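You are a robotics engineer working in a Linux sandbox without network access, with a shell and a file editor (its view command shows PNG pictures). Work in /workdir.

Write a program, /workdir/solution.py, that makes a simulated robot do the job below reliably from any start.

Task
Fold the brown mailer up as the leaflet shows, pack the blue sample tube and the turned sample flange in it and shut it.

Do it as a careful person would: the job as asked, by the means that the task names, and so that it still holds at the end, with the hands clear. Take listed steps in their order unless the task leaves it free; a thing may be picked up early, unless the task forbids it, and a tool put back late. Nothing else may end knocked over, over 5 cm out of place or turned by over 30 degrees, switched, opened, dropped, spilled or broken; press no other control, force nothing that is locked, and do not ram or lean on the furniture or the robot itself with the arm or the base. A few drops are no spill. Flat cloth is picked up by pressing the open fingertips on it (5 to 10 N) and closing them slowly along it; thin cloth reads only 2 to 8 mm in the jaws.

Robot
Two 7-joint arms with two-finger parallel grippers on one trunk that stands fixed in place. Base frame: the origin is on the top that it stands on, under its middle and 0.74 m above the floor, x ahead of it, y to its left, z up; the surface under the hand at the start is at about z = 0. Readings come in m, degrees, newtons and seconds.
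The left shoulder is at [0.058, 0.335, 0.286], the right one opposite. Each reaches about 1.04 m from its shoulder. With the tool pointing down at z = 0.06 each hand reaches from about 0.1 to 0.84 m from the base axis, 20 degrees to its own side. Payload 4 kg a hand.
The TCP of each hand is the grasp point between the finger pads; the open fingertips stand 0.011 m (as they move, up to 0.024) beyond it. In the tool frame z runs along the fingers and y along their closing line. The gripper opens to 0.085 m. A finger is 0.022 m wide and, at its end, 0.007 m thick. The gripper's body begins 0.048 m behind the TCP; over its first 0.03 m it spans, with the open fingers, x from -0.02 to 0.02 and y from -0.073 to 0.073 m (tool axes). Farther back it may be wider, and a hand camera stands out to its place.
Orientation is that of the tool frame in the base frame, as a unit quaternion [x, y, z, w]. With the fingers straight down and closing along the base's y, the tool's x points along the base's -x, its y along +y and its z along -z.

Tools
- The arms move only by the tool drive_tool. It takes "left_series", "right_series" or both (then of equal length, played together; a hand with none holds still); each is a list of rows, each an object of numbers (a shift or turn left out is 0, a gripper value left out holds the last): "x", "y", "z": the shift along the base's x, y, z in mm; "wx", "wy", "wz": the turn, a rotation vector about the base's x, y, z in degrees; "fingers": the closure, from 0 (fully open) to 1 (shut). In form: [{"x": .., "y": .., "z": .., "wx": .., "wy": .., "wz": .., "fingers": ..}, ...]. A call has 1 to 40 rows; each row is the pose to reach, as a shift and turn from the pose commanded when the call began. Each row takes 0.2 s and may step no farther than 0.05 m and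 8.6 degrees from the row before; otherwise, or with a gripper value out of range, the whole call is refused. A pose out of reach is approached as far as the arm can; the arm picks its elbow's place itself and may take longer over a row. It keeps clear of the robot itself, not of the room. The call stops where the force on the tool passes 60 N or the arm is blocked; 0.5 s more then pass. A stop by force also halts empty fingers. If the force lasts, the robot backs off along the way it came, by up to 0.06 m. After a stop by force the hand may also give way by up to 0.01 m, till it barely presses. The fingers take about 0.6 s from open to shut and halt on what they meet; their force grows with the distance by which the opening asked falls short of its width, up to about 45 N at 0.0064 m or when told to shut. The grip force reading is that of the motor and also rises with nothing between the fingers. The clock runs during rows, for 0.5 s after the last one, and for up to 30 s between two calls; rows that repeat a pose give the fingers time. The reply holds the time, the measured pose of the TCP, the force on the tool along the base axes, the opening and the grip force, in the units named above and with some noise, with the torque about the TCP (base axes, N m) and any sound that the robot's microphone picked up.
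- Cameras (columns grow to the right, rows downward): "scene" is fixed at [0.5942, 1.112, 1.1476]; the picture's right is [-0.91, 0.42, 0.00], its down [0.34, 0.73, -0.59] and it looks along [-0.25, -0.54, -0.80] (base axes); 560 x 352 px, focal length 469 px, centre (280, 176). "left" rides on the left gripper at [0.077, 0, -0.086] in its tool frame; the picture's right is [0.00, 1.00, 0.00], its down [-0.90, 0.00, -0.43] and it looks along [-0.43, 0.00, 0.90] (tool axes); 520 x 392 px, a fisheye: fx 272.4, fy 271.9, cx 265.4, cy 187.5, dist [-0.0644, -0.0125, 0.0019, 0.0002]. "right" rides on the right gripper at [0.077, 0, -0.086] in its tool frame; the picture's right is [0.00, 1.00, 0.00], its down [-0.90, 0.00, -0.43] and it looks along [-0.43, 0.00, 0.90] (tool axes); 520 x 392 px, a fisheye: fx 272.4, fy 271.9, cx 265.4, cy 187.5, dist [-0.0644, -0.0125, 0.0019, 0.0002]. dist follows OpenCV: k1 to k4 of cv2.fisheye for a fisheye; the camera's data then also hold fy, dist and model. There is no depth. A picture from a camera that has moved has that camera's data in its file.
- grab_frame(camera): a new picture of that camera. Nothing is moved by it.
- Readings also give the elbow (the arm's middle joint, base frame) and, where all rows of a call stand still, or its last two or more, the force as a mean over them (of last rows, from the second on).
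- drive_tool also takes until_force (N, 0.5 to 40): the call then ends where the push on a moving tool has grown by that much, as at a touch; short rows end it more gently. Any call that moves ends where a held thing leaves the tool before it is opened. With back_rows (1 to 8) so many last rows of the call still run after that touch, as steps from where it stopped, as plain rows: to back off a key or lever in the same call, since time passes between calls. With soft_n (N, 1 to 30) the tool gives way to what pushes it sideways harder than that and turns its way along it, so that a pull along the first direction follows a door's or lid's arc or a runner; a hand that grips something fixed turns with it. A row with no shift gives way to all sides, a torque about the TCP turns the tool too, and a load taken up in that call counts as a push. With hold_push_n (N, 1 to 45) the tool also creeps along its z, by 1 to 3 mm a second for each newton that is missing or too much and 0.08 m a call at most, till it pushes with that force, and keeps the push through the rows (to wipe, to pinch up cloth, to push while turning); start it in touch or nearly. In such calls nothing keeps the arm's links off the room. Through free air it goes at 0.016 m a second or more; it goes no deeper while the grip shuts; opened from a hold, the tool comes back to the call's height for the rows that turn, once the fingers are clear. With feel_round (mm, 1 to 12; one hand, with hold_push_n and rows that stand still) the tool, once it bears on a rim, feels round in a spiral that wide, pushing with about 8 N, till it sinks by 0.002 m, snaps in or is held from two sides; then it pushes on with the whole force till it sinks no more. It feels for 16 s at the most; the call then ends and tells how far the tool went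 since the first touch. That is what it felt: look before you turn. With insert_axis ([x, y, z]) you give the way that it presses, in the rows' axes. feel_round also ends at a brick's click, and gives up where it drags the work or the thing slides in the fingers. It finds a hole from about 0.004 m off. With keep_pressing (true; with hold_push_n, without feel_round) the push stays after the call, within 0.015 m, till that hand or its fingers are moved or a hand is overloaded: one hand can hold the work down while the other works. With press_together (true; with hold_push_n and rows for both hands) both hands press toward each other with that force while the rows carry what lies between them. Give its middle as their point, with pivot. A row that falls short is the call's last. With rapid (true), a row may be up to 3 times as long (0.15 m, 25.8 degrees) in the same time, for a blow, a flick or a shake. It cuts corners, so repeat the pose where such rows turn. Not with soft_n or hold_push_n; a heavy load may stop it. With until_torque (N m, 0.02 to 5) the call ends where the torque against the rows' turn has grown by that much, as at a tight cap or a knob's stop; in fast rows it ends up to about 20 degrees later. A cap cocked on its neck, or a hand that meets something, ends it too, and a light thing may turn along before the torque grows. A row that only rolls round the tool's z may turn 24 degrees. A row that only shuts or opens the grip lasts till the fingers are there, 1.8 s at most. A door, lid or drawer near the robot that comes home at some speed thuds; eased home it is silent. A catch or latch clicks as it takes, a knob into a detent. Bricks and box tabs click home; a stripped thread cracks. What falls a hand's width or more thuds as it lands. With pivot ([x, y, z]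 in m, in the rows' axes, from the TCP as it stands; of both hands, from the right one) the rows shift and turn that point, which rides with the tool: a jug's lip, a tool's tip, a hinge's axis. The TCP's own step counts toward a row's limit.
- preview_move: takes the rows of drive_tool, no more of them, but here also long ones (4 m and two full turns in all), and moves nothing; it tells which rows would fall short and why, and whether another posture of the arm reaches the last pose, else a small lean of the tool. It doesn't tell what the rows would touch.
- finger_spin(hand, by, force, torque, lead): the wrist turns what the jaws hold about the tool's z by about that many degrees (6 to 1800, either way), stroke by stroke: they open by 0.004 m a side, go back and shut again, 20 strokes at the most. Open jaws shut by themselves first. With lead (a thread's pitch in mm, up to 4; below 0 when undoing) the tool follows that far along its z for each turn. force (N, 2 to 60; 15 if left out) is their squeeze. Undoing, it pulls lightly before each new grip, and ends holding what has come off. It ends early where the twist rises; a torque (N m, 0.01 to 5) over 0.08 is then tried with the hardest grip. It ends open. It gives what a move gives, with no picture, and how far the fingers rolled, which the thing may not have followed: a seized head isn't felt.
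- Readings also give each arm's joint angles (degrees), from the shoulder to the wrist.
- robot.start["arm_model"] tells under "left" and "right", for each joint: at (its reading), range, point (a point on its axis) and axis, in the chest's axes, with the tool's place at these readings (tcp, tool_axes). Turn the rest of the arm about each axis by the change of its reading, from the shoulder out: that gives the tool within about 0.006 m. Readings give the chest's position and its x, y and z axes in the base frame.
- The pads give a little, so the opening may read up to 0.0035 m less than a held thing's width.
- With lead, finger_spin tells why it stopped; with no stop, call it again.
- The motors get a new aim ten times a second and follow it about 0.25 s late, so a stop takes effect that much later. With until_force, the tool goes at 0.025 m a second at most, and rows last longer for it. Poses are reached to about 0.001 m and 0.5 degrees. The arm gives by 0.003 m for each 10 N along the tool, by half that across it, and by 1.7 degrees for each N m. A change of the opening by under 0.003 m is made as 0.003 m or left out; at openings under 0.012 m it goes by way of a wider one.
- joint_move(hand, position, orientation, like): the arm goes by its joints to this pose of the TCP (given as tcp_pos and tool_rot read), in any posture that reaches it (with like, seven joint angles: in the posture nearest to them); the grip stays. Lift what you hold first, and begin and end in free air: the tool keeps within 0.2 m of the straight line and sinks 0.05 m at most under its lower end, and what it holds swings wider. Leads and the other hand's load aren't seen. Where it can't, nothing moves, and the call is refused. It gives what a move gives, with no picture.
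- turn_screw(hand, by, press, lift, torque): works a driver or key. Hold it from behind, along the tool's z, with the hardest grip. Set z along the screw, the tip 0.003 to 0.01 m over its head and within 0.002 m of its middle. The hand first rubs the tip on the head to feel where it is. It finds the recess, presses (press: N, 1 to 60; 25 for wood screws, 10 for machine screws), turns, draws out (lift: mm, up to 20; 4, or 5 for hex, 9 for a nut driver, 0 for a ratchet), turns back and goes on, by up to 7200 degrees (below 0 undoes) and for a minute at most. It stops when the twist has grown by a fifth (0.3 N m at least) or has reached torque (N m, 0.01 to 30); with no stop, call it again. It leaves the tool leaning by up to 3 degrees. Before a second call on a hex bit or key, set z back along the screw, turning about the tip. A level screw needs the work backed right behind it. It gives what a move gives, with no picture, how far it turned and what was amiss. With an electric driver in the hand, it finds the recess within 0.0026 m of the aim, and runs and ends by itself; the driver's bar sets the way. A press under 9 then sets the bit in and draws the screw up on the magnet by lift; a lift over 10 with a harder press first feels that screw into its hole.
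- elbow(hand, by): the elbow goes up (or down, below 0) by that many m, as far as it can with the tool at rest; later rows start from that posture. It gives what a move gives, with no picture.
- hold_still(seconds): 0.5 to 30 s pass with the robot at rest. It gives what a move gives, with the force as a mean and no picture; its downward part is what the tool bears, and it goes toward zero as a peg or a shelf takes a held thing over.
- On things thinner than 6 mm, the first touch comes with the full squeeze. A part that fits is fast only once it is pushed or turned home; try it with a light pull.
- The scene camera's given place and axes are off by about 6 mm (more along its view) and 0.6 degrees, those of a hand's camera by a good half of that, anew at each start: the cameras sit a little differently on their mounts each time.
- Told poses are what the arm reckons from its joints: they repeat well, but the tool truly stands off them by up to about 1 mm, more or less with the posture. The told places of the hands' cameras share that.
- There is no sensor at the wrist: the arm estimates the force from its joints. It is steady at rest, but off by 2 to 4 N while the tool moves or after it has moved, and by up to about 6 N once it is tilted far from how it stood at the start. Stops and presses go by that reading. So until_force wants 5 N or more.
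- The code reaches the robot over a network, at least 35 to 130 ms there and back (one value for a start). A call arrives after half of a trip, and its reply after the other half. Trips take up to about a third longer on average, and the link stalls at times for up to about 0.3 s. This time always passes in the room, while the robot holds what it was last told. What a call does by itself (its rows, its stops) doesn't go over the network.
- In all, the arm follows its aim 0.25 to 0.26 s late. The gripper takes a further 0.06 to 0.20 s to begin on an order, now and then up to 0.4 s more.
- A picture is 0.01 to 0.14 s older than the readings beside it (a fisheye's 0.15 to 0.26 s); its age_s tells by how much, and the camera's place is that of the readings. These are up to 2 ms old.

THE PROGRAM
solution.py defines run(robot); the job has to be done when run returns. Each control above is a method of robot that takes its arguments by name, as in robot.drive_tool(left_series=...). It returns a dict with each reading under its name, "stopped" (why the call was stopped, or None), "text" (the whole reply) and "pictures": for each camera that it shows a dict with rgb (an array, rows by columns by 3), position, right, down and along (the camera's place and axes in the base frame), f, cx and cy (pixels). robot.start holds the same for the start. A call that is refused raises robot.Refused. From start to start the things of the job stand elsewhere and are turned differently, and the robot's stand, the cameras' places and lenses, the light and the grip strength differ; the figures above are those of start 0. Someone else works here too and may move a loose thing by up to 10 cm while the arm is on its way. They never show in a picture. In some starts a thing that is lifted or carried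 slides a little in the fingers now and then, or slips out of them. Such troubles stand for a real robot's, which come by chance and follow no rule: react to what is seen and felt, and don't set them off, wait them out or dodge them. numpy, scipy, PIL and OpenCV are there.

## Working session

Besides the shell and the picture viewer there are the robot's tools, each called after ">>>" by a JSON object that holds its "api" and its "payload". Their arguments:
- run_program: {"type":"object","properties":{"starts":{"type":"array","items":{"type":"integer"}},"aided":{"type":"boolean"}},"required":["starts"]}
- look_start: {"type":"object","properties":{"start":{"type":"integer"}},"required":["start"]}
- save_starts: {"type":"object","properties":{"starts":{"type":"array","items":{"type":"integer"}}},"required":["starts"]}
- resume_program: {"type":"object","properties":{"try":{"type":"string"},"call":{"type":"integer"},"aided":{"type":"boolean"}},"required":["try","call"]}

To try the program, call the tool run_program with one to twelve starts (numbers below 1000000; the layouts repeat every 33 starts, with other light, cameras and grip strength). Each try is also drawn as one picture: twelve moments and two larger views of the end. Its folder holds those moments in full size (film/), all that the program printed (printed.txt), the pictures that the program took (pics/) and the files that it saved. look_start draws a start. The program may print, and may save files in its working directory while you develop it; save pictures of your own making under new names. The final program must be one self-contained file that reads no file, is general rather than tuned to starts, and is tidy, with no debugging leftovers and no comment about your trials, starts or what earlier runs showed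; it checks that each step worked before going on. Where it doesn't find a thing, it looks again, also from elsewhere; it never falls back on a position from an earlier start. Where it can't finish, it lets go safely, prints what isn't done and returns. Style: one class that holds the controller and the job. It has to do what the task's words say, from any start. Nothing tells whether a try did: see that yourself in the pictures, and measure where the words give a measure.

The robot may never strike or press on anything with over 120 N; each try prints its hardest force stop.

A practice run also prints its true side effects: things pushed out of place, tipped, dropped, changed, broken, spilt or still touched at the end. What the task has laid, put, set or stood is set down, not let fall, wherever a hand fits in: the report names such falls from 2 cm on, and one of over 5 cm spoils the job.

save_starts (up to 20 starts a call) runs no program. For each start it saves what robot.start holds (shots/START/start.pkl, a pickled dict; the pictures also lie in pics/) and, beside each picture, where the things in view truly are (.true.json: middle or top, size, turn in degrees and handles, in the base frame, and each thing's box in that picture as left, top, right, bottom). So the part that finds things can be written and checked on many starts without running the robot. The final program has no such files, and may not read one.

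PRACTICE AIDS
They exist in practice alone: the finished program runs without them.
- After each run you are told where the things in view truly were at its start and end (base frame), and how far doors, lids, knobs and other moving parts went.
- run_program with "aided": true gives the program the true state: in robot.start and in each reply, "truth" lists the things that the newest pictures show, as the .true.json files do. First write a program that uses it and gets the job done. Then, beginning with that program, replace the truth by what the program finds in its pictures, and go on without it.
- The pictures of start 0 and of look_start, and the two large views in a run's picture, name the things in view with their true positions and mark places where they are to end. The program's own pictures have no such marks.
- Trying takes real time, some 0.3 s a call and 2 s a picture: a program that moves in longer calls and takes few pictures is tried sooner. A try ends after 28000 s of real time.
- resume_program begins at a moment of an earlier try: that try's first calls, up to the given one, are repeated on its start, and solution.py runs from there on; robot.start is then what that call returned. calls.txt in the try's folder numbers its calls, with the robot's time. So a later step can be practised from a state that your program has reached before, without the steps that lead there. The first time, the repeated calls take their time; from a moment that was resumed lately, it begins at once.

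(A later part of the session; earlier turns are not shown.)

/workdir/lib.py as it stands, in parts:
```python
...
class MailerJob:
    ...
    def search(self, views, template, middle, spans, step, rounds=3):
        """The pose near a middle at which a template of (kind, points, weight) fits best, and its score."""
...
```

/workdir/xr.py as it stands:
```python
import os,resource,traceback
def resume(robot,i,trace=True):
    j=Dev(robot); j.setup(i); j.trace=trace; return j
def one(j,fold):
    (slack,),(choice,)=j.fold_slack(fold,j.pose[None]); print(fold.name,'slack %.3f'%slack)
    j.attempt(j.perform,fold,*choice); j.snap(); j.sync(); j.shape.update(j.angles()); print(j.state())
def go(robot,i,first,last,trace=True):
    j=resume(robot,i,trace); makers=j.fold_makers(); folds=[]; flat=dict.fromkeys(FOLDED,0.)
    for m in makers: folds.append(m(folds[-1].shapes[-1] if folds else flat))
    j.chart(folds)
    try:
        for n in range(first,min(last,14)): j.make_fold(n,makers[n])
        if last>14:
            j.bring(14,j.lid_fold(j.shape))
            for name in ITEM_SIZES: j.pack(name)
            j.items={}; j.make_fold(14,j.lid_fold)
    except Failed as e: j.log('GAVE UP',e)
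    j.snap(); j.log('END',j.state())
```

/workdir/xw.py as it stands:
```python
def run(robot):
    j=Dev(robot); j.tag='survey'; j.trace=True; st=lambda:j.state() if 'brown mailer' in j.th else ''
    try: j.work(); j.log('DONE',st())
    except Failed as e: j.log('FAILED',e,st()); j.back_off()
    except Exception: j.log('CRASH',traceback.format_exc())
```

```bash
cd /workdir && grep -v ' k[0-9]' runs/065_start10/steps.txt | cut -c1-125 | grep -E -A1 'FRONT WALL|SIDE|INNER' | grep -v '^--' | cut -c1-110 | head -22; awk '/FRONT WALL/{n++} n==1' runs/065_start10/steps.txt | sed -E 's/^[0-9]+ t[0-9]+ +//' | cut -c1-100 | sed -n '2,14p'; awk '/INNER WALL/{n++} n==1' runs/065_start10/steps.txt | sed -E 's/^[0-9]+ t[0-9]+ +//; s/\[0[.].*t[0-9]+\]//' | cut -c1-100 | sed -n '2,32p'
```

```text
79 t155 FRONT WALL left [ 0.329  0.424 -2.771] slack 0.011 k -30,-142,30 hold 25,15,3 45,77,-46 -22,-40,-89
118 t217   at 0,3,-3 f=7 | err -1,0,0  sh0.99 v28-31
118 t217 FRONT WALL left [ 0.332  0.419 -2.82 ] slack 0.012 k -30,-142,30 hold 25,15,3 45,77,-46 -22,-40,-89
135 t243 TROUBLE the left hand does not find the edge of the card None
149 t263 FRONT WALL left [ 0.337  0.396 -2.932] slack 0.017 k -30,-142,30 hold 0,35,3 0,97,-26 0,-26,-97
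167 t288 TROUBLE the left hand does not find the edge of the card None
197 t333 FRONT WALL left [ 0.327  0.414 -2.912] slack 0.013 k -30,-142,30 hold 0,35,3 0,97,-26 0,-26,-97
232 t383   at 0,0,-1 f=89 fe-=-22 fe+=-22 | err -2,1,0  sh0.99 v50-53
491 t831 SIDE WALL- right [0.343 0.34  1.575] slack 0.019 k -258,-2,30 hold 45,-5,3 97,0,-26 -26,0,-97
509 t856    !! stopped in row 3 (right hand): the arm was blocked (upper arm on something outside); the comman
520 t872 SIDE WALL- right [0.344 0.34  1.57 ] slack 0.023 k -258,-2,30 hold 45,-5,3 97,0,-26 -26,0,-97
537 t894    !! stopped in row 3 (right hand): the arm was blocked (upper arm on something outside); the comman
549 t916 SIDE WALL- right [0.344 0.34  1.569] slack 0.024 k -225,-2,73 hold 45,-5,3 97,0,-26 -26,0,-97
581 t971   at -3,1,0 o-=45 | err 0,-2,0  sh0.96 v113-116
581 t971 INNER WALL- right [0.345 0.337 1.567] slack 0.028 k -242,-2,122 hold 102,38,31 0,-100,-4 0,4,-100
640 t1066   at -2,13,-4 b=81 o-=40 t-=39 i-=63 | err -1,-1,0 t-=64/39 i-=134/63 sh0.90 v119-122
656 t1092 INNER WALL- right [0.426 0.258 1.39 ] slack 0.027 k -198,-2,124 hold 102,33,27 0,-100,0 0,0,-100
696 t1152   at -2,10,-4 o-=49 i-=68 | err 0,-1,0  sh0.95 v129-132
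713 t1178 INNER WALL- right [0.427 0.257 1.397] slack 0.027 k -198,-2,124 hold 102,33,27 0,-100,-1 0,1,-100
755 t1244   at -2,10,-4  | err 0,-1,0  sh0.95 v139-142
770 t1266 INNER WALL- right [0.427 0.258 1.401] slack 0.027 k -198,-2,124 hold 102,33,27 0,-100,-1 0,1,-100
810 t1330   at -1,8,-3  | err 0,0,0 t-=55/40 i-=56/71 sh0.90 v149-152
k1[-30,-142,-2] -28,-138,0 op0/18 F 2,0,6 H20 [0.328 0.428 0.002 -159.0 t0] o-=0 t-=0 i-=0 o+=0 t+=0
k2[-30,-122,-1] -27,-133,0 op0/13 F -2,-13,0 H18 [0.331 0.423 -161.0 o+=1 t+=-0
k3[-30,-122,10] -26,-133,10 op0/12 F -2,-10,-2 H17 0.420 -162.0 f=9
k4[-30,-119,21] -25,-130,20 op0/12 F -3,-12,-2 H17 f=18
k5[-30,-115,30] -24,-125,31 op0/12 F -1,-10,-1 H17 [0.332 f=28
k6[-30,-110,38] -22,-113,38 op0/18 F 1,1,-1 H17 f=7
k7[-30,-105,43] -23,-109,43 op0/18 F 1,1,-2 H17 
k8[-30,-71,46] -24,-75,46 op0/17 F 0,1,1 H17 
k9[-30,-51,42] -25,-54,42 op0/17 F 1,0,-2 H17 
k10[-30,-37,33] -26,-40,33 op0/18 F 1,2,0 H17 
k11[-30,-26,19] -28,-31,19 op0/18 F -1,0,0 H17 [0.331
k12[-30,-55,44] -26,-58,43 op0/18 F 2,3,0 H16 
k13[-30,-100,49] -23,-104,48 op0/18 F 1,1,-2 H17 
k1[102,38,31] 102,37,32 op40/0 F -2,1,1 H2 [0.343
k2[102,32,14] 101,28,20 op3/17 F -2,3,17 H2 [0.340 0.338 89.0 b=92 fe+=85 be-=88 be+=89
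k3[102,33,17] 101,29,20 op3/17 F -3,0,9 H2 b=91 be-=87
k1[-237,-2,28] -237,-10,28 op0/18 F 2,-1,2 H8 o-=44
k2[-183,-2,30] -185,-9,29 op0/18 F 2,-1,0 H8 0.339 be-=88 o-=45
k3[-165,-2,53] -167,-8,54 op0/18 F 0,0,0 H8 [0.341 be+=90 o-=54 i-=20
k4[-143,-2,69] -146,-6,69 op0/18 F 2,0,-1 H8 90.0 o-=64 t-=4 i-=22
k5[-119,-2,76] -122,-4,77 op0/18 F -1,-1,0 H8 [0.342 0.340 b=92 fe-=87 be-=89 o-=79 t-=5
k6[-112,-2,73] -115,-5,73 op0/18 F -1,0,1 H8 fe-=89 o-=86 t-=4
k7[-104,-2,71] -108,-5,72 op0/18 F -3,-1,1 H8 fe-=90 be-=90 be+=91 o-=90 t-=8 i-=24
k8[-92,-2,70] -103,-3,72 op0/18 F -8,-2,3 H7 [0.343 0.344 92.0 fe-=92 be-=97 be+=93 o-=91 t-=22 i-=3
k9[-90,-2,62] -98,-3,69 op0/18 F -4,-3,9 H7 fe-=93 be-=100 t-=58 i-=26
k10[-92,-2,58] -98,-3,68 op0/18 F -3,-3,13 H7 t-=61 i-=25
k11[-96,-2,74] -102,0,74 op0/18 F -1,-1,0 H5 0.343 fe-=89 be-=90 be+=92 o-=87 t-=41 i-=21 o+=0
k12[-128,-2,91] -134,2,91 op0/17 F 1,-1,1 H5 fe-=86 be-=88 o-=55 t-=37 i-=20
k13[-183,-2,97] -189,4,98 op0/18 F 1,-1,0 H5 o-=51 t-=36
k14[-198,-2,124] -205,4,124 op53/0 F 0,0,-1 H5 
k15[-194,-2,72] -200,4,72 op53/0 F 2,0,0 H5 
k16[-138,-2,72] -145,2,72 op56/0 F 1,-1,-1 H5 be-=89 o-=63 t-=40
k17[-112,-2,68] -117,1,68 op56/0 F 2,-1,2 H4 fe-=87 o-=78 t-=48 i-=25
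k18[-93,-2,60] -99,1,61 op56/0 F 1,-1,1 H5 [0.344 fe-=90 be-=90 o-=90 t-=52 i-=27
k19[-84,-2,52] -90,0,54 op53/1 F -1,0,3 H6 t-=62 i-=34
k20[-86,-2,44] -91,0,47 op47/1 F 1,-1,2 H5 b=91 t-=69 i-=47
k21[-88,-2,35] -92,0,37 op41/0 F 1,-1,2 H5 0.342 i-=68
k22[-90,-2,23] -95,1,24 op35/0 F 2,1,0 H5 i-=87
k23[-93,-2,16] -98,0,16 op29/1 F 3,-2,2 H5 [0.343 t-=70 i-=98
k24[-96,-2,18] -100,-1,17 op19/1 F 3,0,-2 H6 0.341 91.0 t-=69 i-=106
k25[-100,-2,22] -100,0,21 op10/6 F 6,-1,-1 H5  be+=91 i-=111 o+=1
k26[-100,-2,3] -100,-3,9 op10/6 F 2,1,7 H4 
k27[-100,-2,12] -102,-6,12 op80/0 F 1,-2,0 H5 [0.341 90.0 fe-=89 be-=89 be+=90 o-=87 t-=55 i-=90
k28[-100,-2,90] -97,-20,90 op80/0 F 0,-2,-1 H5 [0.333 0.335 86.0 b=92 fe-=86 be-=88 be+=86 o-=52 t-=
```

```bash
cd /workdir
T(){ awk -v m=$2 '/INNER WALL/{n++} n==m' runs/065_start$1/steps.txt | sed -E 's/^[0-9]+ t[0-9]+ +//; s/\[0[.][0-9]+//; s/ 0[.][0-9]{3}//g; s/ (fe|be)[+]=[0-9]+//g; s/ [oti][+]=-?[0-9]+//g; s/\/[0-9]+ / /' | cut -c1-90; }; T 10 2 | sed -n '3,4p;9,17p'; echo; T 1 1 | sed -n '3,4p;11,14p;22,30p' 
```

```text
k2[102,30,13] 100,28,19 op3 F -3,2,16 H-0  79.0 b=92 be-=88
k3[102,32,17] 101,28,19 op3 F -2,-2,5 H-1  b=91 be-=87
k5[-84,-2,52] -87,-3,52 op53 F 1,-1,0 H5  80.0 fe-=88 o-=80 t-=41 i-=68
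k6[-85,-2,44] -89,-3,44 op46 F 0,-1,1 H5 o-=81 t-=47 i-=77
k7[-88,-2,35] -91,-3,35 op41 F 3,-1,0 H5 fe-=89 o-=85 t-=49 i-=89
k8[-91,-2,23] -93,-4,23 op35 F 2,0,-1 H5  f=86 o-=88 t-=56 i-=98
k9[-93,-2,16] -96,-4,16 op28 F 1,0,-1 H5 be-=90 o-=89 t-=61 i-=103
k10[-96,-2,18] -98,-7,18 op19 F 3,-1,-2 H5  79.0 fe-=90 o-=90 t-=60 i-=111
k11[-100,-2,22] -100,-7,21 op10 F 4,-1,-3 H4  t1] t-=62 i-=118
k12[-100,-2,3] -100,-7,8 op10 F 1,-1,6 H5  t0] t-=63 i-=117
k13[-100,-2,12] -101,-7,13 op81 F 2,-2,-1 H5  fe-=89 be-=89 o-=86 t-=50 i-=91

k2[102,32,14] 100,31,22 op3 F -2,3,24 H-4  88.0 b=92 be-=88
k3[102,33,17] 100,32,23 op3 F -2,-3,14 H-4 b=89 be-=85
k7[-104,-2,71] -108,-7,72 op0 F -3,1,0 H13 fe-=90 be-=90 o-=90 t-=10 i-=26
k8[-92,-2,70] -103,-4,72 op0 F -9,-2,4 H14  91.0 fe-=93 be-=100 o-=91 t-=22 i-=29
k9[-90,-2,62] -99,-4,68 op0 F -8,-1,10 H14 b=90 fe-=95 be-=106 t-=60 i-=23
k10[-92,-2,58] -98,-4,67 op0 F -5,-2,11 H14 fe-=94 be-=104 t-=72
k18[-93,-2,60] -99,0,61 op59 F 0,2,-1 H14 fe-=88 be-=89 o-=82 t-=61 i-=26
k19[-85,-2,52] -90,0,53 op55 F 1,1,0 H13 fe-=89 o-=88 t-=70 i-=29
k20[-86,-2,44] -90,-1,45 op47 F 1,0,2 H14 o-=87 t-=79 i-=39
k21[-88,-2,35] -93,-1,37 op41 F 3,1,1 H13 o-=88 t-=87 i-=49
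k22[-90,-2,23] -96,-1,24 op36 F 2,0,1 H13 fe-=90 be-=90 o-=89 t-=88 i-=67
k23[-93,-2,16] -96,-2,18 op28 F 4,1,2 H14 90.0 f=84 fe-=89 t-=89 i-=76
k24[-96,-2,18] -99,-2,19 op11 F 2,2,-1 H14 fe-=90 o-=90 t-=69 i-=109
k25[-100,-2,22] -99,-1,21 op9 F 5,0,-3 H14  t1] t-=70 i-=110
k26[-100,-2,3] -100,-1,18 op9 F -6,8,23 H15 t0] t-=71 i-=109
```

```bash
cd /workdir && cat > t23.py <<'E'
import re,sys
# table of lock attempts: state at chosen keys
def attempts(f):
    cur=None; st={}
    for line in open(f+'/steps.txt'):
        for k,v in re.findall(r'(?<![\w/+-])([a-z]+[+-]?)=(-?\d+)(?![/\d])',line.split('| err')[0]): st[k]=int(v)
        m=re.search(r'INNER WALL([+-])',line)
        if m: cur={'side':m[1],'keys':[],'click':None,'call':line.split()[0]}; yield cur; continue
        if re.search(r'   at ',line): cur=None
        if cur is None: continue
        if 'heard' in line: cur['click']=(len(cur['keys']),line.count('click'))
        m=re.search(r' k\d+\[(.*?)\] (\S+) op(\d+)/(\d+) F (\S+)',line)
        if m: cur['keys'].append(([int(x) for x in m[1].split(',')],m[2],int(m[3]),int(m[4]),m[5],dict(st)))
for f in sys.argv[1:]:
    for a in list(attempts(f)):
        s=a['side']; out=[]
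        for n,(cmd,tip,op,ff,F,st) in enumerate(a['keys']):
            if (abs(cmd[0]),cmd[2]) in ((92,58),(93,16),(100,22),(100,3),(100,54)) or cmd[2]<58 and 88<abs(cmd[0])<93 and op==0 or a['click'] and a['click'][0]==n:
                out.append(f"{'*' if a['click'] and a['click'][0]==n else ''}z{tip.split(',')[2]}/{cmd[2]}"+(f" op{op}/{ff}" if 0<op<15 else '')+f" F{F.split(',')[2]} {st.get('t'+s)},{st.get('i'+s)}")
        print(f[5:],s,a['call'],'b%d'%a['keys'][5][5]['b'] if len(a['keys'])>5 else '',' | '.join(out))
E
python t23.py runs/063_start5 runs/065_start{13,28,31,1}
```

```text
063_start5 - 32 b87 z17/16 F4 98,64 | z22/22 op9/11 F-1 71,109 | *z10/3 op9/12 F17 82,99 | z65/54 F26 89,90
065_start13 - 475 b87 z65/58 F16 90,18 | z17/16 F2 97,65 | z22/22 op10/13 F-3 70,110 | *z11/3 op10/14 F18 81,99 | z65/54 F26 91,88
065_start13 + 573 b88 z66/58 F10 84,9 | z17/16 F2 98,63 | z20/22 op9/12 F-3 72,108 | *z16/3 op10/13 F17 81,100 | z65/54 F16 84,95
065_start28 - 396 b89 z66/58 F14 76,21 | z16/16 F4 90,75 | z18/22 op9/12 F0 70,110 | *z12/3 op10/14 F15 80,100 | z66/54 F19 82,97
065_start28 + 513 b90 z65/58 F15 92,13 | z16/16 F0 98,60 | z21/22 op9/13 F-2 70,110 | *z11/3 op9/15 F18 81,99 | z65/54 F26 91,89
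065_start31 - 441 b87 z64/58 F17 98,13 | z16/16 F3 98,62 | z22/22 op10/17 F1 72,109 | *z11/3 op10/18 F21 81,99 | z65/54 F30 92,87
065_start31 + 548 b88 z64/58 F18 97,7 | z17/16 F5 98,59 | z22/22 op9/7 F1 72,108 | *z7/3 op9/8 F12 81,99 | z65/54 F30 95,86
065_start1 - 480 b89 z67/58 F11 72,23 | z18/16 F2 89,76 | z21/22 op9/24 F-3 70,110 | z18/3 op9/24 F23 71,109 | *z66/54 F19 81,98
065_start1 + 577 b90 z64/58 F12 98,8 | z16/16 F3 98,60 | z20/22 op9/21 F-5 69,111 | *z13/3 op9/22 F28 81,99 | z65/54 F26 92,88
```

```bash
cd /workdir; wc -l src/*.py dev.py xr.py xw.py sim.py fake.py
```

```text
   309 src/a_head.py
   368 src/b_arm.py
   281 src/c_fold.py
   109 src/d_do.py
   376 src/e_plan.py
   157 src/f_items.py
   158 src/g_see.py
   109 src/h_find.py
   110 src/i_fit.py
    57 src/j_job.py
     2 src/z_run.py
   115 dev.py
    18 xr.py
     5 xw.py
    80 sim.py
    85 fake.py
  2339 total
```

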